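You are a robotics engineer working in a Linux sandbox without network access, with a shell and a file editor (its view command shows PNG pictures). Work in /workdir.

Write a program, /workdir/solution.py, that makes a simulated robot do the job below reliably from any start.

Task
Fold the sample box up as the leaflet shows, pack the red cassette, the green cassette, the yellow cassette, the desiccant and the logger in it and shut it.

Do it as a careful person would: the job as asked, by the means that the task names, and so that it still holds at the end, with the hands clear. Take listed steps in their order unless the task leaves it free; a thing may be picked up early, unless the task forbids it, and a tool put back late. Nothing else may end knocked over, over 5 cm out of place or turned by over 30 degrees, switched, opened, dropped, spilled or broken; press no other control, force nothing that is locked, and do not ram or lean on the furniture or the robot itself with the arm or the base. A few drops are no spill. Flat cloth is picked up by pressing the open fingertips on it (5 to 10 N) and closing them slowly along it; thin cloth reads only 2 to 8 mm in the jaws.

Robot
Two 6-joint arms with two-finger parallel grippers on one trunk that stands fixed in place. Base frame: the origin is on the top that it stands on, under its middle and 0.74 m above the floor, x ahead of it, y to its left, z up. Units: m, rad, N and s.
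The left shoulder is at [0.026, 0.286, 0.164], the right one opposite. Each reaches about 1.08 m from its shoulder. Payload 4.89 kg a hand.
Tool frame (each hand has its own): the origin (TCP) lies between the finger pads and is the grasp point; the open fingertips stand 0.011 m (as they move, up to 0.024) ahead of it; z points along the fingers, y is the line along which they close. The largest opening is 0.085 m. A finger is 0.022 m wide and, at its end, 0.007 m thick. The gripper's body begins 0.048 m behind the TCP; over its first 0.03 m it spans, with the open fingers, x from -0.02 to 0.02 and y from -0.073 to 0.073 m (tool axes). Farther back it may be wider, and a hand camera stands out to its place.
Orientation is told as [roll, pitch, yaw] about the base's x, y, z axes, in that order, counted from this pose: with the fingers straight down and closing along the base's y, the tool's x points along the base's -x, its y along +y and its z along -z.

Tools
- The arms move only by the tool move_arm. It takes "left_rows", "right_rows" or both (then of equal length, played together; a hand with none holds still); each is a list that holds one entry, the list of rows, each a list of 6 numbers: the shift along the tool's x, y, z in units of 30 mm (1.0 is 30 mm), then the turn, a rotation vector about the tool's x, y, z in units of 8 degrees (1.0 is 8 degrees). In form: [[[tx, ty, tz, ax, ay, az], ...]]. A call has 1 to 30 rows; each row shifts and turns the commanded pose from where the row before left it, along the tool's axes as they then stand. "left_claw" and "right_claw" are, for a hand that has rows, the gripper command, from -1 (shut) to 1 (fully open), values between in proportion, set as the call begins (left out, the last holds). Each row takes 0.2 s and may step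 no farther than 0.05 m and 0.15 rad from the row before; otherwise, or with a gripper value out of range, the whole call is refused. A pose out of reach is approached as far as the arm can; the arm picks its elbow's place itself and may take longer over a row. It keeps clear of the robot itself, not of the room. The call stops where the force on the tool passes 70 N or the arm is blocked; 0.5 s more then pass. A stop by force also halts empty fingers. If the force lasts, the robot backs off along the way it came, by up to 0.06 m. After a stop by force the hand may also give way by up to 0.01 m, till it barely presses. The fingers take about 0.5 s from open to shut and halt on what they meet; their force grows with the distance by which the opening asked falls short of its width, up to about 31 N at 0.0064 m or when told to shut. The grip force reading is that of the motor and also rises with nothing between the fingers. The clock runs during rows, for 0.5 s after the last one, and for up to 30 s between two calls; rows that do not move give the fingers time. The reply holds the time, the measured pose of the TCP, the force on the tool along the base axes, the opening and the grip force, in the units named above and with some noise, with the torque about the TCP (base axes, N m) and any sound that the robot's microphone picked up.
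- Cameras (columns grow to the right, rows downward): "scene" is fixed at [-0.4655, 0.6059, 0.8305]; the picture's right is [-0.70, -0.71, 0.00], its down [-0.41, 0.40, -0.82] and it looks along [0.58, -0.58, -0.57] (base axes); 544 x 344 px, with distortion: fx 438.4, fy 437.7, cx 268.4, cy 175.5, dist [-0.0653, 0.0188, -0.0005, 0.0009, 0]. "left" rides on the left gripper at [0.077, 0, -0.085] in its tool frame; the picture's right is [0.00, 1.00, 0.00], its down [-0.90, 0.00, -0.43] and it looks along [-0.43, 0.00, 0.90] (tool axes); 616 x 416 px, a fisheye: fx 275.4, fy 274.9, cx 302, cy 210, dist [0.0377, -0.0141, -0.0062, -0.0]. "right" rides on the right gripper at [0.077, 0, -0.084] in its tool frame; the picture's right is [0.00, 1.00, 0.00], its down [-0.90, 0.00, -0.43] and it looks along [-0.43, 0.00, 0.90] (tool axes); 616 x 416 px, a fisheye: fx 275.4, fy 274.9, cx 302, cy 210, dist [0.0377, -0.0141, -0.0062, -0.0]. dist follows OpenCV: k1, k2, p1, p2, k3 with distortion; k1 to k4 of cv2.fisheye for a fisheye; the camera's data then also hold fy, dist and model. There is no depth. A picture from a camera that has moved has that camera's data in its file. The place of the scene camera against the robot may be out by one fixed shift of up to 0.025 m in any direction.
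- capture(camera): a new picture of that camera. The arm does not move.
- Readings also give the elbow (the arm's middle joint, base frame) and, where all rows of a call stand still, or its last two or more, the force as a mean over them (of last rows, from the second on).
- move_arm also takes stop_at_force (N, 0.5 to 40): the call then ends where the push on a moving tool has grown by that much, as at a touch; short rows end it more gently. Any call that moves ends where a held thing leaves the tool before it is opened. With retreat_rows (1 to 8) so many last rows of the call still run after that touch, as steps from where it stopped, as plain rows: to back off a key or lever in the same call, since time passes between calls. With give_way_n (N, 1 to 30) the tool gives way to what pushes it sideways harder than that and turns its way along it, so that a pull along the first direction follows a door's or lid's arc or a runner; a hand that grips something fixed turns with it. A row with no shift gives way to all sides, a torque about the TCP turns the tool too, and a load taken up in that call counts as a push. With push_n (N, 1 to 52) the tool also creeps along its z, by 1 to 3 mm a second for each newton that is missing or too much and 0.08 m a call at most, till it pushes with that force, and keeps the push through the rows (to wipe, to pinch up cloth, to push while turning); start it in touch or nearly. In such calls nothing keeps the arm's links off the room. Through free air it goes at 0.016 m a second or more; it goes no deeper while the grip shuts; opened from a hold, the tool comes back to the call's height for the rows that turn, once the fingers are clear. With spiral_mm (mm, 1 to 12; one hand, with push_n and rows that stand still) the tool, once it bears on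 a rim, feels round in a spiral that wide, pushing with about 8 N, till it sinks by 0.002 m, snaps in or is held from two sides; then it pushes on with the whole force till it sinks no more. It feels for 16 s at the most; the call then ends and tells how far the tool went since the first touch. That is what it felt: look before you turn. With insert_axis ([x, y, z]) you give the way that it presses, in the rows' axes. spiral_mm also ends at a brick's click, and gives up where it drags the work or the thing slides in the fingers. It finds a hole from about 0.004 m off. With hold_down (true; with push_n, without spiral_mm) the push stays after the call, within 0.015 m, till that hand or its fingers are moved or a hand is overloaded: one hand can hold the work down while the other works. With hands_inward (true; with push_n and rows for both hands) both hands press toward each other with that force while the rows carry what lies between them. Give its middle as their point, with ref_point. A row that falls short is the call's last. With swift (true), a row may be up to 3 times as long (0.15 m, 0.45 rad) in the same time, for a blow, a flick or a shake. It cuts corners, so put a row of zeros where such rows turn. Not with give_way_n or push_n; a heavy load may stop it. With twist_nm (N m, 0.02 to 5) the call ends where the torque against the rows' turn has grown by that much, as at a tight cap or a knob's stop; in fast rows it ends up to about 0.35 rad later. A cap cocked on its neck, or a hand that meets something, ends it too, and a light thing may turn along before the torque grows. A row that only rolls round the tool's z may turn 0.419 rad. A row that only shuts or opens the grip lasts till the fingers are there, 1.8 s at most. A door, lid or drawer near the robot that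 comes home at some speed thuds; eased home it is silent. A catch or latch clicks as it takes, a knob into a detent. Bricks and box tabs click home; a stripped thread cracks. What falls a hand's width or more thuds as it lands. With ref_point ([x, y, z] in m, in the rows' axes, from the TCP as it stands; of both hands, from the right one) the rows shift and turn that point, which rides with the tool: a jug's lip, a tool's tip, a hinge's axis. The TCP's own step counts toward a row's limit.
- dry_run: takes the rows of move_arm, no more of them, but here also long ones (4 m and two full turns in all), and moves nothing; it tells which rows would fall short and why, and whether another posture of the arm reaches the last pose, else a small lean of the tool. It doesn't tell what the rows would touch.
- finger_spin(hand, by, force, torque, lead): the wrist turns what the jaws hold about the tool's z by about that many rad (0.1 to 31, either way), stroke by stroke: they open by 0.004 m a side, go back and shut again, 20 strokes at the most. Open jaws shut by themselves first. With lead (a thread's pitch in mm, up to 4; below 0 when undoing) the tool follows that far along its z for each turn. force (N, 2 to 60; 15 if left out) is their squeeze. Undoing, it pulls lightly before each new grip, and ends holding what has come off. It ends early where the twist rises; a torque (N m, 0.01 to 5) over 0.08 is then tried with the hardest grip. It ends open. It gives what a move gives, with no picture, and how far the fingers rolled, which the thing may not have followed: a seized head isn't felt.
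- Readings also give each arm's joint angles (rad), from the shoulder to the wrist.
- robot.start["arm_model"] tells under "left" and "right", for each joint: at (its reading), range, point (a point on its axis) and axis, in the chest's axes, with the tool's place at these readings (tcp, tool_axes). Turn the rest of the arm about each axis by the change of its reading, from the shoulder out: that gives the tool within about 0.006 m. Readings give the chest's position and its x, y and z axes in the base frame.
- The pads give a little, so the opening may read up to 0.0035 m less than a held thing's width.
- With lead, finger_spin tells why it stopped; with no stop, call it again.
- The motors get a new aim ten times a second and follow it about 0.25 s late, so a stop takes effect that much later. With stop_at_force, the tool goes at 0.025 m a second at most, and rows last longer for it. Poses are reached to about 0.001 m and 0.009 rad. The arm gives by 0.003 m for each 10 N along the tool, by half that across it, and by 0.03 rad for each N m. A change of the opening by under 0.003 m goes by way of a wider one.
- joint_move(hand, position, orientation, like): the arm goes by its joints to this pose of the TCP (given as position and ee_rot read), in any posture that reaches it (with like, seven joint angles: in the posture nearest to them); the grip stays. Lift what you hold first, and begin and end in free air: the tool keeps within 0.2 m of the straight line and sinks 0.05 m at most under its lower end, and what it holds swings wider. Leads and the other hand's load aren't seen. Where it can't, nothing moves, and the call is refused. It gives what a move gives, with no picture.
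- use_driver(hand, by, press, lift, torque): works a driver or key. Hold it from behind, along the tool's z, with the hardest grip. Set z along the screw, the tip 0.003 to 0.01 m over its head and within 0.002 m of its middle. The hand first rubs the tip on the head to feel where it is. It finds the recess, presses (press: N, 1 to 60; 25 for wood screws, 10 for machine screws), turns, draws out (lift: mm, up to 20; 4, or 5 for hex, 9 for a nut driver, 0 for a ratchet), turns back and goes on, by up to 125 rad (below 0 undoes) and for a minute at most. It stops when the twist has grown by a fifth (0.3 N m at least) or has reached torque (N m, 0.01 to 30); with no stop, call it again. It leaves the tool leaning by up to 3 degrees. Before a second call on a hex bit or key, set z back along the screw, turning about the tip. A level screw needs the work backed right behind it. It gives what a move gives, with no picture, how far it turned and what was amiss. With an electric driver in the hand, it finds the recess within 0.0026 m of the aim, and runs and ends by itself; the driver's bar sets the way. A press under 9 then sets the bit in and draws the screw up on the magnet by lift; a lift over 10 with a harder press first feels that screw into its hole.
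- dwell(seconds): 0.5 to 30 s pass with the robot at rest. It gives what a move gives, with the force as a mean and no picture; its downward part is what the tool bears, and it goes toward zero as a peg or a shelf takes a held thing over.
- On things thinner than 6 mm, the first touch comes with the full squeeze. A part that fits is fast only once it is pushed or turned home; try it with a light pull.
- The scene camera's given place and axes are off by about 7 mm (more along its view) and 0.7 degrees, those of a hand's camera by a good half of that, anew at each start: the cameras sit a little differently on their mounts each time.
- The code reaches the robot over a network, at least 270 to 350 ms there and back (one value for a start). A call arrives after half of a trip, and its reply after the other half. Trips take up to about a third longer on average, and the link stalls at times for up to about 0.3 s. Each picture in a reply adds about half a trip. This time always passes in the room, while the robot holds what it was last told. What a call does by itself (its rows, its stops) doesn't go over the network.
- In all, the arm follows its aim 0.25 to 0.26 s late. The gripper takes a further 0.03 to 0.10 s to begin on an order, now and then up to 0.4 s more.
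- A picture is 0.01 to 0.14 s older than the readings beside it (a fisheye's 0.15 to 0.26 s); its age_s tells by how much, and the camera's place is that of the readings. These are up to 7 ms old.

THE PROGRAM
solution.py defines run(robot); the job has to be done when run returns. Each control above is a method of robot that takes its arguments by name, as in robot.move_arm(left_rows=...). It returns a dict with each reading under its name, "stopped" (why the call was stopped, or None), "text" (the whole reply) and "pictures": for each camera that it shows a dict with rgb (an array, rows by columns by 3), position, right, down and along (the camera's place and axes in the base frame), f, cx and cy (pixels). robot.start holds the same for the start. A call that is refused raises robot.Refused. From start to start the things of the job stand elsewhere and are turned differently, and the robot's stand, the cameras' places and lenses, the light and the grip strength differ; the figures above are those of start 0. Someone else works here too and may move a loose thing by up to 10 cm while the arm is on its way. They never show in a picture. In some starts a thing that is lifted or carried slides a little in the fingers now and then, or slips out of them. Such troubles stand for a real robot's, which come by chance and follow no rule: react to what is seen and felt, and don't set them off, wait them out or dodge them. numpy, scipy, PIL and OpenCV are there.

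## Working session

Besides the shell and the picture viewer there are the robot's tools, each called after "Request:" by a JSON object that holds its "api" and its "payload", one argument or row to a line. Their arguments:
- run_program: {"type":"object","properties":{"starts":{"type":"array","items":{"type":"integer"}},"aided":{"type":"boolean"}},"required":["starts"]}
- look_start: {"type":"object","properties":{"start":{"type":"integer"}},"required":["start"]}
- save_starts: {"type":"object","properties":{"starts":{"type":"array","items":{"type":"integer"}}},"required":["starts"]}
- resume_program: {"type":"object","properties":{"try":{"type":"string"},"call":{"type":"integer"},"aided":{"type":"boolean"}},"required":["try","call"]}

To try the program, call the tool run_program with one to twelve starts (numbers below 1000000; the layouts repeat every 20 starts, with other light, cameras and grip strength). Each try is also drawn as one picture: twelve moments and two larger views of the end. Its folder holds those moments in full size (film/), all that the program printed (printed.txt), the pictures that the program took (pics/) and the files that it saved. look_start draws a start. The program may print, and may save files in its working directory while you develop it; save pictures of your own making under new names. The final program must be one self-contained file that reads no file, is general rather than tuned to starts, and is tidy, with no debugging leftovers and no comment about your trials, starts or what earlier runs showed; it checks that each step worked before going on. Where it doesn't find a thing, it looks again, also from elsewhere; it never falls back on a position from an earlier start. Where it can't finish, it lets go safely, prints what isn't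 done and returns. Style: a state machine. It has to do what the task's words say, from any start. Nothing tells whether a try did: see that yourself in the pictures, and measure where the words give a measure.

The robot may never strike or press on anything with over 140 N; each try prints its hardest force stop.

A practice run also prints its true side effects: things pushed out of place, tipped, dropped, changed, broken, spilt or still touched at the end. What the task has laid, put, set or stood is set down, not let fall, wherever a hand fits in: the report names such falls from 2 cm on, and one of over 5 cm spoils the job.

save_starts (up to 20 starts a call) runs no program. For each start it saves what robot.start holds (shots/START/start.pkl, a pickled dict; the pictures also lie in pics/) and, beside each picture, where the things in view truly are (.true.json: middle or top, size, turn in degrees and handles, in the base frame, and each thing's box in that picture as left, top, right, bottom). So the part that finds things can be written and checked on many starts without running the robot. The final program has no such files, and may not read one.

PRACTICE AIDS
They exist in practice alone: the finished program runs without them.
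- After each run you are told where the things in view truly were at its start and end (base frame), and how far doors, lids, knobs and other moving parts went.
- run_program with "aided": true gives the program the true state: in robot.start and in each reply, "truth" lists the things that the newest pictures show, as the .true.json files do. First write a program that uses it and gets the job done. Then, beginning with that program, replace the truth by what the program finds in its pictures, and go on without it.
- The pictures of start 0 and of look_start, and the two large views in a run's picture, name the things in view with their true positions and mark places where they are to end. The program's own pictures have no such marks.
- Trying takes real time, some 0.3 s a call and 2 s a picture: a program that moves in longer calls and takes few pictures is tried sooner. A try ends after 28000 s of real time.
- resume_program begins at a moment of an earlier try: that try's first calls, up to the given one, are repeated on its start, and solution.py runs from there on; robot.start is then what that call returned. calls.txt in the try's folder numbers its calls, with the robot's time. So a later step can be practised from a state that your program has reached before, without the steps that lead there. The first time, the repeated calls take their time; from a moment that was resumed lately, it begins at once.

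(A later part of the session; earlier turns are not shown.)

```bash
cd /workdir && cat src/g_states.py
```

```text
FRONT = ['front wall', 'wall top', 'inner wall']
BLANK_STATION = np.array([0.1, -0.162, 0.])


def springback(name):
    """The angle that a panel comes to rest at after it was folded, and the least that will do."""
    rests = {'side': (74, 55), 'ear': (88, 55), 'front wall': (42, 22), 'wall top': (25, -10), 'inner wall': (2, -10),
             'wing': (88, 72), 'flap': (57, 40)}
    return next(angles for kind, angles in rests.items() if name.endswith(kind))


class Job(Bench):
    """The state machine.  Each state returns the name of the next; a state that meets Trouble is run again."""

    TRIES, MOST_STATES = 5, 70

    def run(self):
        state, failures, shaken = 'survey', {}, False
        for _ in range(self.MOST_STATES):
            try:
                if shaken and self.clutter:
                    self.look({name: self.box[name] for name in self.working})
                shaken = False
                state = getattr(self, state)()
            except (Trouble, self.arms.robot.Refused) as trouble:
                shaken = True
                failures[state] = failures.get(state, 0) + 1
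                print(f'{state}: {trouble}')
                self.let_go()
            if state is None:
                print('The box is folded, packed and shut.')
                return
            if failures.get(state, 0) >= self.TRIES:
                break
        print(f'Not done: {state.replace("_", " ")} and what follows it.')

    def let_go(self):
        """Put down what is held, loosen the fingers and draw both hands up."""
        arms = self.arms
        for hand in HANDS:
            try:
                if arms.opening[hand] == 0 and arms.width(hand) > 0.025:
                    arms.shift(hand, -UP * max(arms.tip(hand)[2] - 0.004, 0), touch=3)
                if 0.001 < arms.width(hand) < 0.08:
                    arms.grip(hand, min(max(arms.width(hand) + 0.02, 0.05), 0.085))
                arms.shift(hand, UP * max(0.2 - arms.pose(hand)[0][2], 0.01), step=0.015, still=2)
            except Trouble as trouble:
                print(f'drawing the {hand} hand up: {trouble}')

    def still_to_fold(self, *names):
        """Note the hinges that a step works on; returns those of them that are not folded far enough yet."""
        self.working = list(names)
        return [name for name in names if self.box[name] < springback(name)[1]]

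    def check_folds(self):
        self.look({name: springback(name)[0] for name in self.working})
        lacking = self.still_to_fold(*self.working)
        require(not lacking, f'not folded far enough: {", ".join(lacking)}')

    # ---- getting ready

    def survey(self):
        """Find the blank and calibrate both cameras on it, then map the table."""
        arms = self.arms

        def views(hand, poses, height=0.19):
            taken = []
            for goal in poses:
                arms.travel({hand: goal}, height, still=1)
                taken.append(arms.view(hand))
            return taken

        arms.travel({'left': pose(0.3, 0.15, 0.3, 180), 'right': pose(0.28, -0.13, 0.3, -180)}, 0.38, openings={hand: 0.085 for hand in HANDS})
        right = views('right', [pose(0.2, -0.13, 0.19, -180, 15), pose(0.16, -0.1, 0.19, -90), pose(0.2, -0.15, 0.19, -20)])
        self.rest_right()
        left = views('left', [pose(0.2, -0.13, 0.19, 180, 15), pose(0.16, -0.16, 0.19, 90), pose(0.2, -0.1, 0.19, 20)])
        box = search_box(left + right, flat_box(0.15, -0.12), 0.22, np.pi)
        box, matched, _ = fit_box(left + right, box, POSE_SPREADS, arms.mounts)
        require(matched > 0.7, 'the blank is not found')
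        self.box = box
        left += views('left', [pose(0.24, 0.08, 0.22, 90), pose(0.33, -0.03, 0.24, 160), pose(0.36, 0.18, 0.22, 120), pose(0.37, 0.32, 0.24, 140)])
        wall = find_wall(left)
        left += views('left', self.survey_poses(wall), 0.22)
        for item in self.items:
            require(item.find(left + right, agreeing=2), f'the {item.name} is not found')
        self.clutter = Clutter(left, wall, self.items)
        return 'clear_the_way'

    def clear_the_way(self):
        for item in self.items:
            if item.place[0] < WORK_X and item.place[1] < WORK_Y:
                self.park(item, *self.pick(item))
        self.go_over(pose(0.27, 0.1, CARRY_HEIGHT, 90), opening=0.085)
        return 'square_the_blank'

    def squared(self):
        return np.all(np.abs([self.box[key] for key in POSE_SPREADS] - BLANK_STATION) < [0.022, 0.02, 0.17])

    def square_the_blank(self):
        """Slide the blank under the open fingertips to where both hands reach its left side."""
        def awkwardness(position):
            return np.linalg.norm(position[:2] - [0.17, -0.1]) + 2 * max(0.125 - position[0], 0) * (position[1] > -0.08)

        goal, axes = BLANK_STATION, upright('left')
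        self.look()
        for _ in range(7):
            if self.squared():
                return 'fold_left_side'
            here = np.array([self.box[key] for key in POSE_SPREADS])
            aim = here + (goal - here) * [1.1, 1.1, 1.25]
            ends = [self.box, {**self.box, **dict(zip(POSE_SPREADS, aim))}]
            points = [(X, Y) for X in np.linspace(-0.06, 0.06, 7) for Y in (-0.06, -0.03, 0, 0.03, 0.06, 0.11)]
            point = min(points, key=lambda p: max(awkwardness(self.at('left', [*p, 0], axes, box=box)[0]) for box in ends))
            self.come_down('left', [*point, 0.012], axes, opening=0.085)
            self.arms.go('left', self.at('left', [*point, -0.003], axes), step=0.005, still=2)
            if abs(aim[2] - here[2]) > 0.15:
                self.slide('left', [*point, -0.003], axes, (here + aim) / 2 + [0, 0.04, 0], 0.012)
            self.slide('left', [*point, -0.003], axes, aim, 0.012)
            self.lift_off('left')
            self.box = search_box([self.arms.view('left')], {**self.box, **dict(zip(POSE_SPREADS, goal))}, 0.02, 0.2, 0.01)
            self.look()
        raise Trouble('the blank does not slide into place')

    # ---- the leaflet's steps

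    def fold_left_side(self):
        if self.still_to_fold('left side'):
            if not self.squared():
                return 'square_the_blank'
            self.hold('right', -0.035, 0.045, upright('right', -6))
            self.glance('left')
            self.fold_panel('left', 'left side', (SIDE_X, 0.055), 134, attitude(180, 0, 10), upright('left', 0, 10), rest=5)
            self.lift_off('right')
            self.check_folds()
        return 'fold_right_side'

    def fold_right_side(self):
        if self.still_to_fold('right side'):
            self.bring_to(0.16, -0.18, 0.05, 0.012)
            axes = attitude(-180, 0, -4)
            self.arms.travel({'right': self.at('right', [-0.14, 0.05, 0.12], axes)})
            self.hold('left', 0.03, 0.06, upright('left', 8, 14))
            self.glance('right')
            self.fold_panel('right', 'right side', (-SIDE_X, 0.055), 134, axes, rest=5)
            self.lift_off('left')
            self.check_folds()
        return 'fold_back_ears'

    def fold_ears(self, hand, end, sign, hold_y, depth):
        ears = self.still_to_fold(f'left {end} ear', f'right {end} ear')
        if ears:
            self.bring_to(0.165, -0.02, 0.05)
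            self.hold(OTHER[hand], 0, hold_y, upright(OTHER[hand], 0, 14 * SIDES[OTHER[hand]]), depth)
            self.glance(hand)
            for name in ears:
                self.fold_ear(hand, SIDES[name.split()[0]], sign)
            self.lift_off(OTHER[hand])
            self.check_folds()

    def fold_back_ears(self):
        self.fold_ears('right', 'back', -1, 0.05, 0.008)
        return 'fold_front_ears'

    def fold_front_ears(self):
        self.fold_ears('left', 'front', 1, -0.045, 0.012)
        return 'raise_front_wall'

    def raise_front_wall(self):
        """The long panel's edge bends the wall top first; a finger under that then takes the whole wall up."""
        arms, axes = self.arms, attitude(0, 5)
        if self.still_to_fold(*FRONT):
            self.bring_to(0.165, -0.02, -0.03, 0.009)
            self.hold('right', 0, -0.045, upright('right', 0, -14))
            self.glance('left')
            place = self.crease_frame('left', (0, END_Y), (0, 1), upright('left', 5))
            if self.box['front wall'] + self.box['wall top'] < 15:
                self.lift_edge('left', (0, END_Y), (0, 1), FRONT_LENGTH, upright('left', 5), 9, 30)
                arms.go('left', place(0.078, 0.049), place(0.069, 0.045), step=0.008, still=2)
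                arms.go('left', place(0.1, 0.04), place(0.115, 0.035), step=0.015)
            else:
                arms.travel({'left': place(0.115, 0.05)}, openings={'left': 0})
            arc = [(0.095, 15), (0.089, 30), (0.086, 45), (0.085, 60), (0.085, 75), (0.085, 90), (0.085, 105), (0.085, 112)]
            arms.go('left', place(0.115, 0.02, axes), place(0.115, 0.001, axes), step=0.015, still=1)
            arms.go('left', place(0.102, 0.001, axes), *[place(*polar(*point) + [0, CARD / 2], axes) for point in arc], step=0.01, still=2)
            arms.go('left', place(0, 0.09, axes), place(0.05, 0.085, axes), place(0.08, 0.07, axes), place(0.1, 0.07, axes), step=0.02)
            self.lift_off('right')
            self.check_folds()
        return 'roll_front_wall'

    def rolled(self):
        return self.box['front wall'] > 75 and self.box['wall top'] + self.box['inner wall'] > 140

    def roll_front_wall(self):
        """Roll the front wall over the ears and pinch it flat."""
        arms = self.arms

        def finger(point, across, opening, lean=0.):
            """Puts the place that lies so far inward across the fingertips on a point (out from the crease, up)."""
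            return self.at('left', [0, END_Y + point[0], point[1]], attitude(0, 0, lean), (0, across, 0), opening)

        if self.rolled():
            return 'press_tabs'
        hooked = self.box['wall top'] + self.box['inner wall'] > 62
        self.bring_to(*((0.175, -0.065) if hooked else (0.165, -0.02)), -0.03, 0.015)
        arms.clicks = 0
        # Pressing on the back ears draws the sides upright and holds the box.
        self.come_down('right', [0, -EAR_Y, 0.062], upright('right'), opening=0.085)
        arms.go('right', self.at('right', [0, -EAR_Y, 0.032], upright('right')), step=0.004, still=2)
        require(self.push('right')[2] > 2.5, 'the fingers miss the back ears')
        self.box.update({name: 90. for name in TRAY if name not in FRONT})
        self.working = FRONT + ['left side', 'right side']
        self.glance('left')
        if not hooked:
            start = self.box['front wall'] - 12
            self.come_down('left', [0, END_Y + 0.157, polar(0.085, start)[1]], attitude(0), opening=0.05)
            sweep = [polar(0.085, angle) + [0, CARD / 2] for angle in np.linspace(start, 90, 5)]
            sweep += [polar(0.037, angle) + [-0.003, WALL] for angle in (110, 130, 150, 170)]
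            arms.go('left', *[finger(point, 0.032, 0.05) for point in sweep], step=0.01)
            arms.go('left', finger(polar(0.032, 190) + [-0.0075, WALL], 0.025, 0.05), step=0.005, still=2)
        else:
            # The wall is hooked over already: the outer finger stands it up while the inner one reaches over it.
            self.come_down('left', [0, END_Y + 0.062, 0.022], attitude(0, 0, 25), 0.085, (0, -0.0425, 0))
            arms.go('left', finger((0.03, 0.025), -0.0425, 0.085, 25), finger((0.003, 0.04), -0.0425, 0.085, 25), step=0.008, still=1)
            for opening in (0.073, 0.061, 0.05):
                arms.go('left', finger((0.003, 0.04), -opening / 2, opening, 25), opening=opening, step=0.005)
        for radius, angle, opening in ((0.034, 205, 0.045), (0.036, 220, 0.041), (0.038, 235, 0.034), (0.04, 250, 0.026), (0.041, 260, 0.018)):
            arms.go('left', finger(polar(radius, angle) + [-0.0075, WALL], opening / 2, opening), opening=opening, step=0.005, still=2)
        self.pinch_roll(finger)
        self.box.update({'front wall': 90., 'wall top': 77., 'inner wall': 102.})
        return 'press_tabs'

    def pinch_roll(self, finger):
        """Squeeze the inner wall home low down, then stroke it down so that its tabs catch in their slots."""
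        arms = self.arms
        arms.go('left', finger((-0.014, 0.015), 0, 0.032), opening=0.032, still=2)
        arms.go('left', finger((-0.014, 0.007), 0, 0.032), step=0.005, still=2)
        for _ in range(8):
            arms.go('left', finger((-0.008, 0.007), 0, 0.01), opening=0, step=0.003, still=4)
            arms.go('left', finger((-0.003, 0.008), 0, 0.01), opening=0, step=0.003, still=4)
            if arms.width('left') < 0.012:
                break
        require(0.006 < arms.width('left') < 0.012, 'the inner wall has not come down')
        for opening in (0.0072, 0.0072, 0.0062):
            arms.grip('left', opening)
            arms.go('left', finger((-0.003, -0.003), 0, 0.01), step=0.003, touch=38)
            arms.grip('left', 0.014)
            if arms.clicks >= 2:
                break
            arms.go('left', finger((-0.003, 0.018), 0, 0.01), step=0.004)
        else:
            self.press_held_wall()
        arms.grip('left', 0.04, still=2)
        self.step_by('left', [0, 0, 0.08])

    def press_held_wall(self):
        """A stiff wall top keeps the tabs off their slots: the right hand presses it flat while the left holds the wall."""
        arms, axes = self.arms, upright('right')
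        arms.go('left', self.at('left', [0, EAR_Y, 0.018], attitude(0, 30), opening=0.01))
        self.lift_off('right')
        for _ in range(4):
            arms.grip('left', 0.0085)
            self.come_down('right', [-0.063, 0.081, 0.066], axes)
            arms.go('right', self.at('right', [-0.063, 0.078, 0.038], axes), step=0.003, still=4)
            arms.grip('left', 0.013)
            self.step_by('right', [0, 0, 0.035], step=0.008)
            if arms.clicks >= 2:
                break
        arms.travel({'right': self.at('right', [0, -EAR_Y, 0.09], axes)})

    def press_tabs(self):
        arms, axes = self.arms, attitude(0, 5)
        if not self.rolled():
            return 'roll_front_wall'
        for X, Y, z in ((0, 0.079, 0.046), (0.03, 0.077, 0.043), (-0.03, 0.077, 0.043), (0, 0.08, 0.041)):
            self.come_down('left', [X, Y, 0.062], axes)
            arms.go('left', self.at('left', [X, Y, z], axes), step=0.003, still=3)
            self.step_by('left', [0, 0, 0.04])
            if arms.clicks >= 2:
                break
        self.lift_off('right')
        require(arms.clicks >= 2, 'the tabs have not clicked home')
        self.box.update({name: 90. for name in TRAY})
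        self.locked, self.working = True, []
        self.look()
        return 'crease_back_wall'

    def crease_back_wall(self):
        """With the lid held flat, swing the tray up against the back wall, and lay it down again."""
        arms, axes, length = self.arms, upright('left', 12), 2 * END_Y + CARD / 2
        self.bring_to(0.168, 0.1, -0.03)
        self.hold('right', 0.03, -0.24, upright('right', 4, -4))
        self.glance('left')
        on_arc = self.lift_edge('left', (0.03, -END_Y), (0, 1), length, axes, 10, 40, height=0.02)
        arms.go('left', *map(on_arc, np.linspace(45, 93, 10)), step=0.012, still=4)
        arms.go('left', *map(on_arc, range(90, 29, -5)), on_arc(26, 0.025), step=0.012)

        def on_wall_top(angle, gap=0.):
            Y, z = polar(0.17, angle) + polar(WALL + gap, angle + 90) + [-END_Y, CARD / 2]
            return self.at('left', [0.03, Y, z], axes)

        arms.go('left', on_arc(42, 0.08), on_wall_top(45, 0.01), still=1)
        view = arms.view('left')
        standing = min(range(0, 50, 5), key=lambda tilt: view.mismatch({**self.box, 'tilt': tilt, 'back wall': tilt}))
        arms.go('left', *map(on_wall_top, range(40, -1, -10)), step=0.015, still=3)
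        arms.go('left', *map(on_wall_top, (10, 20, 35)), step=0.015)
        self.lift_off('right')
        self.look({'back wall': 1})
        require(standing >= 10, 'the crease of the back wall has not given')
        return 'fold_left_wing'

    def fold_left_wing(self):
        if self.still_to_fold('left wing'):
            self.bring_to(0.138, 0.11, -0.03)
            self.hold('right', -0.05, -0.232, upright('right', -10))
            self.glance('left')
            self.fold_panel('left', 'left wing', (WING_X, -0.228), 167, attitude(180, 0, 10), upright('left', 0, 10), rest=5)
            self.lift_off('right')
            self.check_folds()
        return 'fold_right_wing'

    def fold_right_wing(self):
        if self.still_to_fold('right wing'):
            self.bring_to(0.138, 0.11, -0.03, 0.009)
            axes = attitude(-180, 0, -4)
            self.arms.travel({'right': self.at('right', [-0.14, -0.232, 0.12], axes)})
            self.hold('left', 0.035, -0.228, upright('left', 8, 14))
            self.glance('right')
            self.fold_panel('right', 'right wing', (-WING_X, -0.232), 167, axes, rest=5)
            self.lift_off('left')
            self.check_folds()
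        return 'fold_flap'

    def fold_flap(self):
        """The flap is creased only partly: its spring against the front wall is what keeps the lid down."""
        if self.still_to_fold('flap'):
            self.bring_to(0.175, 0.1, -0.03)
            self.hold('left', 0, -0.165, upright('left', 4, 10))
            self.glance('right')
            self.fold_panel('right', 'flap', (0.03, FLAP_Y), 118, upright('right', 15))
            self.lift_off('left')
            self.check_folds()
        return 'pack'

    # ---- packing

    def slot_pose(self, item, lean):
        slot = self.at('left', [*item.slot, 0], attitude(0))[0][:2]
        return self.holding(item, slot, np.degrees(self.box['yaw']), lean, CARD)

    def lies_well(self, item):
        """Whether the item is in the box, clear of where the wings and the flap go."""
        X, Y = self.in_box(item.place)
        reach = np.abs(LOGGER @ yawed(item.yaw - self.box['yaw']).T).max(0)[:2] if item.oblong else [item.width / 2] * 2
        return abs(X) + reach[0] < 0.074 and -0.082 < Y - reach[1] and Y + reach[1] < 0.056

    def pack(self):
        """Pack the next item.  One that can only be had askew is first set down where it can be taken squarely."""
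        self.working = []
        item = next((item for item in self.items if not item.packed), None)
        if item is None:
            return 'check_packing'
        self.bring_to(0.175, 0.1, -0.03, 0.025)
        self.rest_right()
        for _ in range(3):
            lean, width = self.pick(item)
            if abs(lean) <= 12 and width == item.width:
                self.carry(item, self.slot_pose(item, lean))
                if self.read_box([self.arms.view('left')]) and self.set_down(item, self.slot_pose(item, lean), width):
                    item.packed = True
                    return 'pack'
            self.park(item, lean, width)
        raise Trouble(f'the {item.name} does not go into the box')

    def check_packing(self):
        views = []
        for goal in (self.at('left', [-0.03, -0.01, 0.16], attitude(0)), self.at('left', [0, -0.04, 0.16], upright('left'))):
            self.arms.travel({'left': goal}, openings={'left': 0.085}, still=2)
            views.append(self.arms.view('left'))
        require(self.read_box(views), 'the box is not to be seen')
        for item in self.items:
            if not item.find(views, CARD, near=self.slot_pose(item, 0)[0][:2]):
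                self.seek(item)
            item.packed = self.lies_well(item)
        return 'shut' if all(item.packed for item in self.items) else 'pack'

    # ---- shutting

    def shut(self):
        self.working = ['back wall', 'lid', 'flap']
        if self.box['lid'] > 84 and self.box['back wall'] > 80:
            return 'stand_clear'
        self.look()
        self.bring_to(0.175, 0.105, -0.03, 0.012)
        self.pinch_front()
        if self.box['back wall'] < 20:
            self.start_lid()
        self.raise_lid()
        self.tuck_flap()
        self.box.update({'back wall': 89., 'lid': 91., 'flap': 88.})
        self.arms.wait(5)
        self.look({'lid': 90, 'back wall': 89})
        require(self.box['lid'] > 84 and self.box['back wall'] > 80, 'the lid has not stayed shut')
        return 'stand_clear'

    def stand_clear(self):
        self.arms.move({hand: [self.above(self.arms.aim[hand], 0.3)] for hand in HANDS})
        return None

    def pinch_front(self):
        arms, axes = self.arms, attitude(0, 30)
        arms.travel({'left': self.at('left', [0.075, EAR_Y, 0.085], axes, opening=0)}, openings={'left': 0.04})
        self.feel_to('left', self.at('left', [0.045, EAR_Y, 0.03], axes, opening=0))
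        arms.grip('left', 0)
        require(0.006 < arms.width('left') < 0.014, 'the front wall is not in the fingers')
        self.glance('right')

    def start_lid(self):
        """Lift the lid by a fingertip on its flap, so that it stays up far enough to get under."""
        axes, length = upright('right', 15), -END_Y - FLAP_Y + CARD / 2 - 0.001
        place = self.crease_frame('right', (0.035, -END_Y), (0, -1), axes)

        def on_flap(angle, gap=0.):
            return place(*(polar(length + gap, angle) + polar(0.018, angle + 90) + [0, CARD / 2]))

        self.arms.travel({'right': on_flap(2, 0.045)}, openings={'right': 0})
        self.arms.go('right', on_flap(2), step=0.008, still=1)
        self.gently('right', map(on_flap, range(10, 89, 13)), 0.012)
        self.arms.go('right', *map(on_flap, range(78, 29, -8)), on_flap(26, 0.04), step=0.012, still=2)
        self.box['back wall'] = 29.

    def raise_lid(self):
        """Push the back wall up by way of the lid, and the lid on over the box."""
        arms = self.arms
        place = self.crease_frame('right', (0.02, -END_Y), (0, -1), upright('right', 12))

        def under(angle, gap=0.):
            return place(*(polar(-END_Y - FLAP_Y, angle) + [gap, -0.022]))

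        def behind(angle):
            part = min(angle / 60, 1)
            axes = upright('right', 12 - 12 * part, -15 * part)
            Y, z = polar(0.14 - 0.03 * part, 90 - angle) + polar(CARD / 2, 180 - angle) + [-END_Y, WALL]
            return self.at('right', [0, Y, z], axes, leading_corner(axes, [0, -1, 0]))

        out, up = polar(WALL, self.box['back wall']) + polar(LID_LENGTH, self.box['back wall'] + self.box['lid'])
        first = np.clip(np.degrees(np.arctan2(up, out)) - 14, 15, 70)
        if arms.opening['right']:
            arms.travel({'right': under(first, 0.04)}, self.headroom(), openings={'right': 0})
        arms.go('right', under(first, 0.04), under(first, 0.002))
        arms.go('right', *map(under, np.linspace(first, 85, 8)[1:]), step=0.015)
        self.gently('right', map(behind, (5, 15, 25, 35)), 0.01)
        arms.grip('left', 0.04)
        arms.shift('left', -0.06 * arms.aim['left'][1][:, 2])
        arms.go('left', self.at('left', [0.07, 0.14, 0.15], upright('left', 18, 10), opening=0), opening=0)
        self.gently('right', map(behind, (45, 55, 60, 65)), 0.01)
        self.box.update({'back wall': 90., 'lid': 62.})
        view = arms.view('left')
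        box, matched, _ = fit_box([view], self.box, {'x': 0.003, 'y': 0.008, 'yaw': 0.02, 'lid': 4., 'flap': 6.})
        require(matched > 0.5 and box['lid'] > 45, 'the lid has not come over')
        self.box = box

    def tuck_flap(self):
        """The left fingertip bends the flap in and takes it down behind the front wall; the right one backs the box."""
        arms, X = self.arms, 0.025
        axes, back = upright('left', 18, 10), upright('right', 0, -15)

        def on_flap(lid, flap, along=0.018):
            Y, z = [-END_Y, WALL] + polar(LID_LENGTH, lid) + polar(along, lid - flap) + polar(CARD / 2, lid - flap + 90)
            return self.at('left', [X, Y, z], axes, leading_corner(axes, [0, 1, 0]) * [1, 0, 0])

        def behind(Y, z):
            return self.at('right', [X, Y, z], back, leading_corner(back, [0, -1, 0]) * [1, 0, 0])

        arms.go('left', on_flap(28, 30, 0.025))
        self.gently('left', [on_flap(28, 66)], 0.004)
        self.step_by('right', [0, -0.015, 0.015], step=0.005)
        arms.go('right', behind(-0.11, 0.1), behind(-0.11, 0.04))
        self.gently('right', [behind(-END_Y - 0.001, 0.04)], 0.004)
        self.gently('left', [on_flap(*angles) for angles in ((28, 80), (26, 92), (22, 104), (18, 106), (14, 106), (11, 104), (9, 102), (7.5, 100))], 0.004, 12)
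        self.step_by('left', [0, 0.012, 0.001], step=0.002, still=2)
        self.step_by('left', [0, 0.012, 0.01], step=0.005)
        arms.go('left', self.at('left', [X, 0.11, 0.11], axes), self.at('left', [X, 0.06, 0.11], axes), step=0.02)
        arms.go('left', self.at('left', [X, 0.06, 0.054], axes), touch=8, step=0.004)
        arms.wait(2)
        self.step_by('right', [0, -0.02, 0], step=0.005)
        self.step_by('left', [0, 0, 0.03], step=0.004)


def run(robot):
    Job(robot).run()
```

```bash
cd /workdir && cat src/f_job.py
```

```text
# ---------------------------------------------------------------- the job

OTHER = {'left': 'right', 'right': 'left'}
WORK_X, WORK_Y = 0.325, 0.275      # the box and the hands need the table up to here
CARRY_HEIGHT = 0.15
STIFFNESS = 3500.                  # N/m, of the hand pushing sideways on the card


def pose(x, y, z, *lean):
    return np.array([x, y, z]), attitude(*lean)


def upright(hand, lean_x=0., lean_y=0.):
    """The hand's easiest attitude: its camera on its own side."""
    return attitude(90 * SIDES[hand], lean_x, lean_y)


def leading_corner(axes, out):
    """The point of the shut fingertips (tool axes) that leads when they push against the direction out."""
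    ahead, down = axes.T @ -np.asarray(out, float), axes.T @ -UP
    way = np.where(np.abs(ahead) > 0.05, ahead, down)
    return np.clip(way / 0.05, -1, 1) * [0.011, 0.007, 0]


def require(condition, complaint):
    if not condition:
        raise Trouble(complaint)


class Bench:
    """What is known of the box and the things, and the basic moves in the box's frame."""

    def __init__(self, robot):
        self.arms = Arms(robot)
        self.items = packing_list()
        self.box = self.clutter = None
        self.locked = False      # the tabs are home, so the tray's walls no longer move
        self.working = []        # the hinges that the present step moves

    # ---- the box's frame

    def at(self, hand, point, axes, offset=(0, 0, 0), opening=None, box=None):
        """The pose that puts the fingertips' middle, plus offset (tool axes), on a point of the box's frame."""
        box = box or self.box
        frame = yawed(box['yaw'])
        ahead = tip_ahead(self.arms.opening[hand] if opening is None else opening)
        return [box['x'], box['y'], 0] + frame @ (np.asarray(point, float) - axes @ (offset + ahead * UP)), frame @ axes

    def in_box(self, place):
        return (yawed(-self.box['yaw']) @ np.r_[place[:2] - np.array([self.box['x'], self.box['y']]), 0])[:2]

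    def push(self, hand):
        """The force on the hand, in the box's axes."""
        return yawed(-self.box['yaw']) @ self.arms.force(hand)

    def step_by(self, hand, by, **options):
        return self.arms.shift(hand, yawed(self.box['yaw']) @ by, **options)

    def gently(self, hand, poses, step, limit=9.):
        """Go from pose to pose, feeling after each that nothing is jammed."""
        for goal in poses:
            self.arms.go(hand, goal, step=step, still=1)
            require(np.linalg.norm(self.arms.force(hand)) < limit, 'the card is jammed')

    # ---- looking

    def read_box(self, views, scans=None):
        """Fit the box to the views.  scans gives the expected angles of hinges that have moved."""
        scans = scans or {}
        box = {**self.box, **scans}
        loose = {name: 8. if name in scans else 4. for name in HINGES if (box[name] or name in scans) and not (self.locked and name in TRAY)}
        for shift in (0, 0.03, 0.12):
            if shift:
                box = search_box(views, box, shift, 5 * shift, step=0.01 if shift < 0.1 else 0.02)
            box = fit_box(views, box, POSE_SPREADS)[0]
            for name, expected in list(scans.items()) * min(len(scans), 2):
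                box[name] = min(np.arange(0, 121, 5.), key=lambda angle: 2 * abs(angle - expected)
                                + sum(view.mismatch({**box, name: angle}) for view in views))
            box, matched, errors = fit_box(views, box, {**POSE_SPREADS, **loose}, reaches=(9, 6, 4, 3))
            if matched > 0.55 and max(errors['x'], errors['y']) < 0.002:
                self.box = box
                return True
        return False

    def stand_back(self, side=0.):
        """Both hands go where their cameras overlook the box."""
        arms, y = self.arms, self.box['y']
        goals = {'left': pose(0.27 + side, min(y + 0.1, 0.21), 0.19 + side, 45 + 1000 * side, 10, 10),
                 'right': pose(0.27, max(y - 0.2 + side, -0.26), 0.2 + side, -45 - 1000 * side, 10, -5)}
        crowded = np.linalg.norm((goals['left'][0] - arms.aim['right'][0])[:2]) < 0.14
        for hand in HANDS[::-1] if crowded else HANDS:
            arms.travel({hand: goals[hand]}, self.headroom(), still=1)
        arms.move({hand: [goals[hand]] for hand in HANDS}, still=2, openings={hand: 0.085 for hand in HANDS})
        for hand in HANDS:
            arms.mend_aim(hand)

    def rest_right(self):
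        goal = pose(0.36, -0.35, 0.38, -90)
        if np.linalg.norm(self.arms.aim['right'][0] - goal[0]) > 0.02:
            self.arms.travel({'right': goal}, 0.38)

    def headroom(self):
        return max(CARRY_HEIGHT, rim_points(self.box)[0][..., 2].max() + 0.05)

    def look(self, scans=None):
        """Find the box with both cameras, from a second place too if need be.  Returns the views."""
        views = []
        for side in (0., 0.04):
            self.stand_back(side)
            views += [self.arms.view(hand) for hand in HANDS]
            if self.read_box(views, scans):
                return views
        raise Trouble('the box is not to be seen as it should be')

    def glance(self, hand):
        """Check with one camera, from where it is, that the box has stayed; follow it if it has crept."""
        view = self.arms.view(hand)
        loose = {name: 3. for name in HINGES if self.box[name] and not self.locked}
        box, matched, _ = fit_box([view], self.box, {'x': 0.002, 'y': 0.002, 'yaw': 0.01, **loose}, reaches=(9, 6, 4, 3))
        if matched > 0.5:
            self.box = box
        else:
            found = search_box([view], self.box, 0.1, 0.5)
            require(view.mismatch(found) > 0.6 * view.mismatch(self.box), 'the box has moved')

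    # ---- moves on the card

    def come_down(self, hand, point, axes, opening=0., offset=(0, 0, 0)):
        """Go above a point and down to it; nothing should be in the way."""
        def over(z):
            return self.at(hand, [*point[:2], z], axes, offset, opening)
        self.arms.travel({hand: over(max(0.075, point[2]))}, self.headroom(), openings={hand: opening}, still=2)
        self.arms.mend_aim(hand)
        self.feel_to(hand, over(point[2]))

    def feel_to(self, hand, goal):
        touched = self.arms.go(hand, goal, touch=7)
        require(not touched or np.linalg.norm(self.arms.pose(hand)[0] - goal[0]) < 0.004, 'something is in the way of the fingers')

    def hold(self, hand, X, Y, axes, depth=0.012):
        """Press the card on the table with shut fingers."""
        self.come_down(hand, [X, Y, 0.014], axes)
        self.arms.go(hand, self.at(hand, [X, Y, 0.005 - depth], axes), step=0.004, still=2)
        require(self.push(hand)[2] > 8, 'the holding hand presses on nothing')

    def lift_off(self, hand):
        self.step_by(hand, [0, 0, 0.02], step=0.01)

    def slide(self, hand, point, axes, goal, step):
        """Take the card that the fingers have at point to goal (x, y, yaw)."""
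        start = np.array([self.box[key] for key in POSE_SPREADS])
        boxes = [{**self.box, **dict(zip(POSE_SPREADS, start + (goal - start) * t))} for t in (0.25, 0.5, 0.75, 1)]
        self.arms.go(hand, *[self.at(hand, point, axes, box=box) for box in boxes], step=step, still=1)
        self.box = boxes[-1]

    def bring_to(self, x, y, pinch_y, tolerance=0.006):
        """Carry the box by its left side to a place where both hands reach the next crease."""
        for _ in range(3):
            if np.hypot(self.box['x'] - x, self.box['y'] - y) < tolerance and abs(self.box['yaw']) < 0.05:
                return
            if y < self.box['y'] - 0.04:
                self.rest_right()
            point = [SIDE_X + polar(0.02, self.box['left side'])[0], pinch_y, 0.028]
            self.come_down('left', point, upright('left'), opening=0.045)
            self.arms.go('left', self.at('left', point, upright('left'), opening=0), opening=0, still=4)
            if 0.001 < self.arms.width('left') < 0.008:
                self.slide('left', point, upright('left'), np.array([x, y, 0]), 0.02)
            self.arms.grip('left', 0.045, still=3)
            self.look()
        require(np.hypot(self.box['x'] - x, self.box['y'] - y) < 2 * tolerance, 'the box does not follow the hand')

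    def crease_frame(self, hand, crease, out, axes):
        """A function for poses of the leading fingertip corner: so far out from a crease, so high."""
        crease, out = np.array([*crease, 0.]), np.array([*out, 0.])

        def place(distance, height, axes=axes):
            return self.at(hand, crease + out * distance + height * UP, axes, leading_corner(axes, out), opening=0)
        return place

    def lift_edge(self, hand, crease, out, length, axes, force, top, height=0.):
        """Push on the far end of a panel that lies flat and take it up by friction, to the angle top.

        Returns a function for the poses on that arc.
        """
        arms, place = self.arms, self.crease_frame(hand, crease, out, axes)
        level = height or -0.002      # a cut edge is thin, so the fingertips go along the table

        def on_arc(angle, gap=0.):
            return place(*polar(reach + gap, angle) + polar(height, angle + 90))

        for _ in range(6):
            start = np.array(crease) + np.array(out) * (length + 0.007)
            self.come_down(hand, [*start, height + 0.007], axes, offset=leading_corner(axes, [*out, 0]))
            arms.go(hand, place(length + 0.007, level), step=0.002, still=3)
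            if not height and self.push(hand)[2] < 2.5:
                level -= 0.0015
            reach = length - force / STIFFNESS
            for _ in range(4):
                arms.go(hand, place(reach, level), step=0.003, still=2)
                felt = self.push(hand)[:2] @ out
                if felt > force - 2:
                    break
                reach -= (force - felt) / STIFFNESS
            require(felt > force / 2, 'the fingers do not meet the edge')
            arms.go(hand, *map(on_arc, range(0, top + 1, 5)), step=0.01, still=3)
            if self.push(hand)[:2] @ out > force / 5:
                return on_arc
        raise Trouble('the edge slips off the fingers')

    def fold_panel(self, hand, name, crease, over, axes, second_axes=None, rest=0.):
        """Start a panel by its edge, get under it and fold it past its place, to over, since it springs back."""
        arms, (_, hinge, out, outline) = self.arms, PANELS[name]
        length = max(np.subtract(outline, hinge) @ out)
        radius = length - 0.011
        place = self.crease_frame(hand, crease, out, axes)
        if self.box[name] < 17:
            self.lift_edge(hand, crease, out, length, axes, 15, 40)
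        else:
            arms.travel({hand: place(length + 0.008, 0.075)}, self.headroom(), openings={hand: 0})
        axes = axes if second_axes is None else second_axes

        def behind(angle):
            return place(*(polar(radius, angle) + polar(CARD / 2, angle - 90) + [0, CARD / 2]), axes)

        arms.go(hand, place(length + 0.008, 0.028), place(length + 0.008, 0.015, axes), place(length + 0.008, 0.0025, axes), step=0.015, still=1)
        arms.go(hand, place(length - 0.003, 0.0025, axes), *map(behind, np.linspace(25, over, int((over - 25) / 10) + 2)), step=0.01, still=2)
        if rest:
            arms.wait(rest)
        arms.go(hand, *map(behind, np.linspace(over, 100, 4)), place(0.015, radius + 0.005, axes), place(0.02, 0.09, axes), step=0.015)

    def fold_ear(self, hand, side, end):
        axes = upright(hand)

        def place(angle, behind=0.011, height=0.018):
            out, across = polar(0.042, angle), polar(behind, angle)
            return [side * (SIDE_X - out[1] + across[0]), end * (EAR_Y + out[0] + across[1]), height]

        def sweep(*angles):
            return [self.at(hand, place(angle), axes) for angle in np.linspace(*angles)]

        self.come_down(hand, place(0, 0.038), axes)
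        self.arms.go(hand, *sweep(0, 170, 15), step=0.012, still=5)
        self.arms.go(hand, *sweep(170, 80, 5), self.at(hand, place(80, 0.015, 0.09), axes), step=0.02)

    # ---- picking and placing, all by the left hand

    def others(self, item):
        return [other for other in self.items if other is not item and other.place is not None]

    @staticmethod
    def holding(item, place, azimuth, lean, level=0., width=None):
        """The pose that has the item at place between the pads, the hand leaning about their closing line."""
        axes = yawed(np.radians(azimuth)) @ attitude(0, lean)
        height = level + max(item.height - 0.017, 0.004 + 0.011 * abs(np.sin(np.radians(lean)))) + 0.006
        return np.r_[place, height] - axes[:, 2] * (tip_ahead(width or item.width) - 0.006), axes

    @staticmethod
    def above(goal, height=CARRY_HEIGHT):
        return np.r_[goal[0][:2], height], goal[1]

    def grasps(self, item, place, leans=(0, -6, 6, -11, 11, -16, 16, -22, 22, -28, 28), turned=None):
        """Ways to have the item at place, as (azimuth, lean, width), the least crowded first."""
        ways = [(azimuth, item.width) for azimuth in range(0, 271, 15)]
        if item.oblong and turned is None:
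            ways = [(np.degrees(item.yaw) % 90 + 90 * k, 0.056 if (k + np.degrees(item.yaw) // 90) % 2 else item.width) for k in range(-1, 4)]
        elif turned:
            ways = [(azimuth, turned) for azimuth, _ in ways]
        rated = []
        for azimuth, width in ways:
            for lean in leans:
                position, axes = self.holding(item, place, azimuth, lean, width=width)
                wrist = (position - Arms.WRIST_BACK * axes[:, 2])[:2] - self.arms.bases['left']
                if np.linalg.norm(wrist) < Arms.BASE_ROOM - 0.004 or not -25 < azimuth < 290:
                    continue
                outline = np.vstack([position + hand_outline(width + 0.016) @ axes.T, self.arms.wrist_outline('left', position, axes)])
                crowding = self.clutter.crowding(outline, self.others(item))
                awkward = (lean / 20) ** 2 + 0.3 * ((azimuth - 100) / 100) ** 2 + 2 * (width > item.width)
                rated.append((crowding * 1e6 + awkward, azimuth, lean, width))
        return [entry[1:] for entry in sorted(rated)]

    def gate(self, goal):
        """A pose above goal but back from the wall and the leaflet, where the hand is free to turn."""
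        position, axes = self.above(goal)
        free = np.array([min(position[0], self.clutter.wall - 0.12), max(position[1], 0.02) if position[0] > 0.28 else position[1], position[2]])
        return free, axes

    def go_over(self, goal, opening=None, carrying=False):
        arms = self.arms
        here = arms.aim['left']
        leaving = [self.above(here, max(here[0][2], CARRY_HEIGHT))]
        if here[0][2] < 0.2:
            leaving.append(self.gate(here))
        arms.go('left', *leaving, carrying=carrying)
        arms.go('left', *arms.route('left', self.gate(goal), CARRY_HEIGHT), self.above(goal), opening=opening, still=2, carrying=carrying)
        arms.mend_aim('left')

    def reachable(self, item, place, ways):
        for azimuth, lean, width in ways[:40]:
            goal = self.holding(item, place, azimuth, lean, width=width)
            if self.arms.can_reach('left', *self.arms.route('left', self.gate(goal), CARRY_HEIGHT)[-2:], self.above(goal), goal):
                return azimuth, lean, width
        return None

    def level_of(self, item):
        return CARD if self.box and np.abs(self.in_box(item.place)).max() < SIDE_X else 0.

    def seek(self, item):
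        """Look for an item all over the table."""
        wall = self.clutter.wall
        last = np.clip(item.place, [0.2, 0.], [wall - 0.13, 0.25])
        self.go_over(pose(*last, CARRY_HEIGHT, 90), opening=0.085)
        views, item.fallen = [], False
        for goal in [pose(*last, 0.22, 90), pose(*last, 0.22, 180)] + self.survey_poses(wall):
            self.arms.travel({'left': goal}, 0.22, still=1)
            views.append(self.arms.view('left'))
            if len(views) > 1 and item.find(views, agreeing=2, slope=0.75):
                return
        item.fallen = True
        require(item.find(views, agreeing=2, slope=0.75), f'the {item.name} is not to be seen')

    @staticmethod
    def survey_poses(wall):
        return [pose(wall - 0.13, 0., 0.32, 150), pose(wall - 0.085, 0.12, 0.24, 180, -5),
                pose(wall - 0.13, 0.34, 0.22, 170), pose(wall - 0.14, 0.12, 0.24, 60)]

    def pick(self, item):
        """Take an item up; returns the hand's lean and the width held."""
        arms = self.arms
        for _ in range(7):
            planned = item.place
            ways = sorted(self.grasps(item, planned), key=lambda new: sum(abs(new[0] - old[0]) < 20 and abs(new[1] - old[1]) < 7 for old in item.tried))
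            way = self.reachable(item, planned, ways)
            require(way, f'the {item.name} is out of reach')
            item.tried.append(way)
            azimuth, lean, width = way
            self.go_over(self.holding(item, planned, azimuth, lean, width=width), opening=min(width + 0.03, 0.085))
            yaw = item.yaw
            if not item.find([arms.view('left')], self.level_of(item), near=planned):
                item.tried.clear()
                self.seek(item)
                continue
            twist = np.degrees(wrap(2 * (item.yaw - yaw)) / 2) * item.oblong
            if np.linalg.norm(item.place - planned) > 0.008 or abs(twist) > 10:
                item.tried.pop()
                continue
            goal = self.holding(item, item.place, azimuth + twist, lean, self.level_of(item), width)
            arms.go('left', self.above(goal, goal[0][2] + 0.09), opening=width + 0.016, still=1)
            arms.go('left', goal, touch=4)
            if arms.pose('left')[0][2] < goal[0][2] + 0.007:
                arms.grip('left', 0)
                if (item.height if item.fallen else width) - 0.007 < arms.width('left') < width + 0.007:
                    item.tried.clear()
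                    return lean, width
                arms.grip('left', width + 0.016)
        raise Trouble(f'the {item.name} cannot be grasped')

    def carry(self, item, goal):
        """Take the held item to above goal."""
        try:
            self.go_over(goal, carrying=True)
            require(self.arms.width('left') > 0.02, 'the fingers are empty')
        finally:
            item.place = self.arms.tip('left')[:2]

    def set_down(self, item, goal, width):
        """Lower the held item till it stands, and let go.  If something is in its way, keep it and return False."""
        arms = self.arms
        arms.go('left', self.above(goal), self.above(goal, goal[0][2] + 0.065), carrying=True)
        item.place = goal[0][:2] + goal[1][:2, 2] * (tip_ahead(width) - 0.006)
        item.yaw = np.arctan2(goal[1][1, 1], goal[1][0, 1]) + np.pi / 2 * (width == item.width)
        arms.go('left', self.above(goal, goal[0][2] - 0.0015), touch=3, carrying=True)
        stands = arms.pose('left')[0][2] < goal[0][2] + 0.014
        if stands:
            arms.grip('left', width + 0.009)
        arms.go('left', self.above(goal), carrying=not stands)
        return stands

    def park(self, item, lean, width):
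        """Set the held item down on free table, outside the space that the box needs."""
        clutter = self.clutter
        places = clutter.places[::2, ::2][clutter.known[::2, ::2]]
        places = places[((places[:, 0] > WORK_X + 0.012) | (places[:, 1] > WORK_Y + 0.012)) & (places[:, 0] < clutter.wall - 0.075)
                        & (places[:, 1] > 0) & (places[:, 1] < 0.44) & (np.linalg.norm(places - self.arms.bases['left'], axis=1) > 0.285)]
        posts = clutter.obstacles(self.others(item), 0.012)
        room = (np.linalg.norm(places[:, None] - posts[:, :2], axis=2) - posts[:, 2] - 0.2 * posts[:, 3]).min(1)
        rating = np.minimum(room, 0.055) - 0.03 * np.linalg.norm(places - [0.33, 0.3], axis=1)
        for place in places[np.argsort(-rating)[:60:6]]:
            way = self.reachable(item, place, self.grasps(item, place, [lean], width)[:6])
            if way:
                goal = self.holding(item, place, way[0], lean, width=width)
                self.carry(item, goal)
                if self.set_down(item, goal, width):
                    return
        raise Trouble('there is no free place on the table')
```

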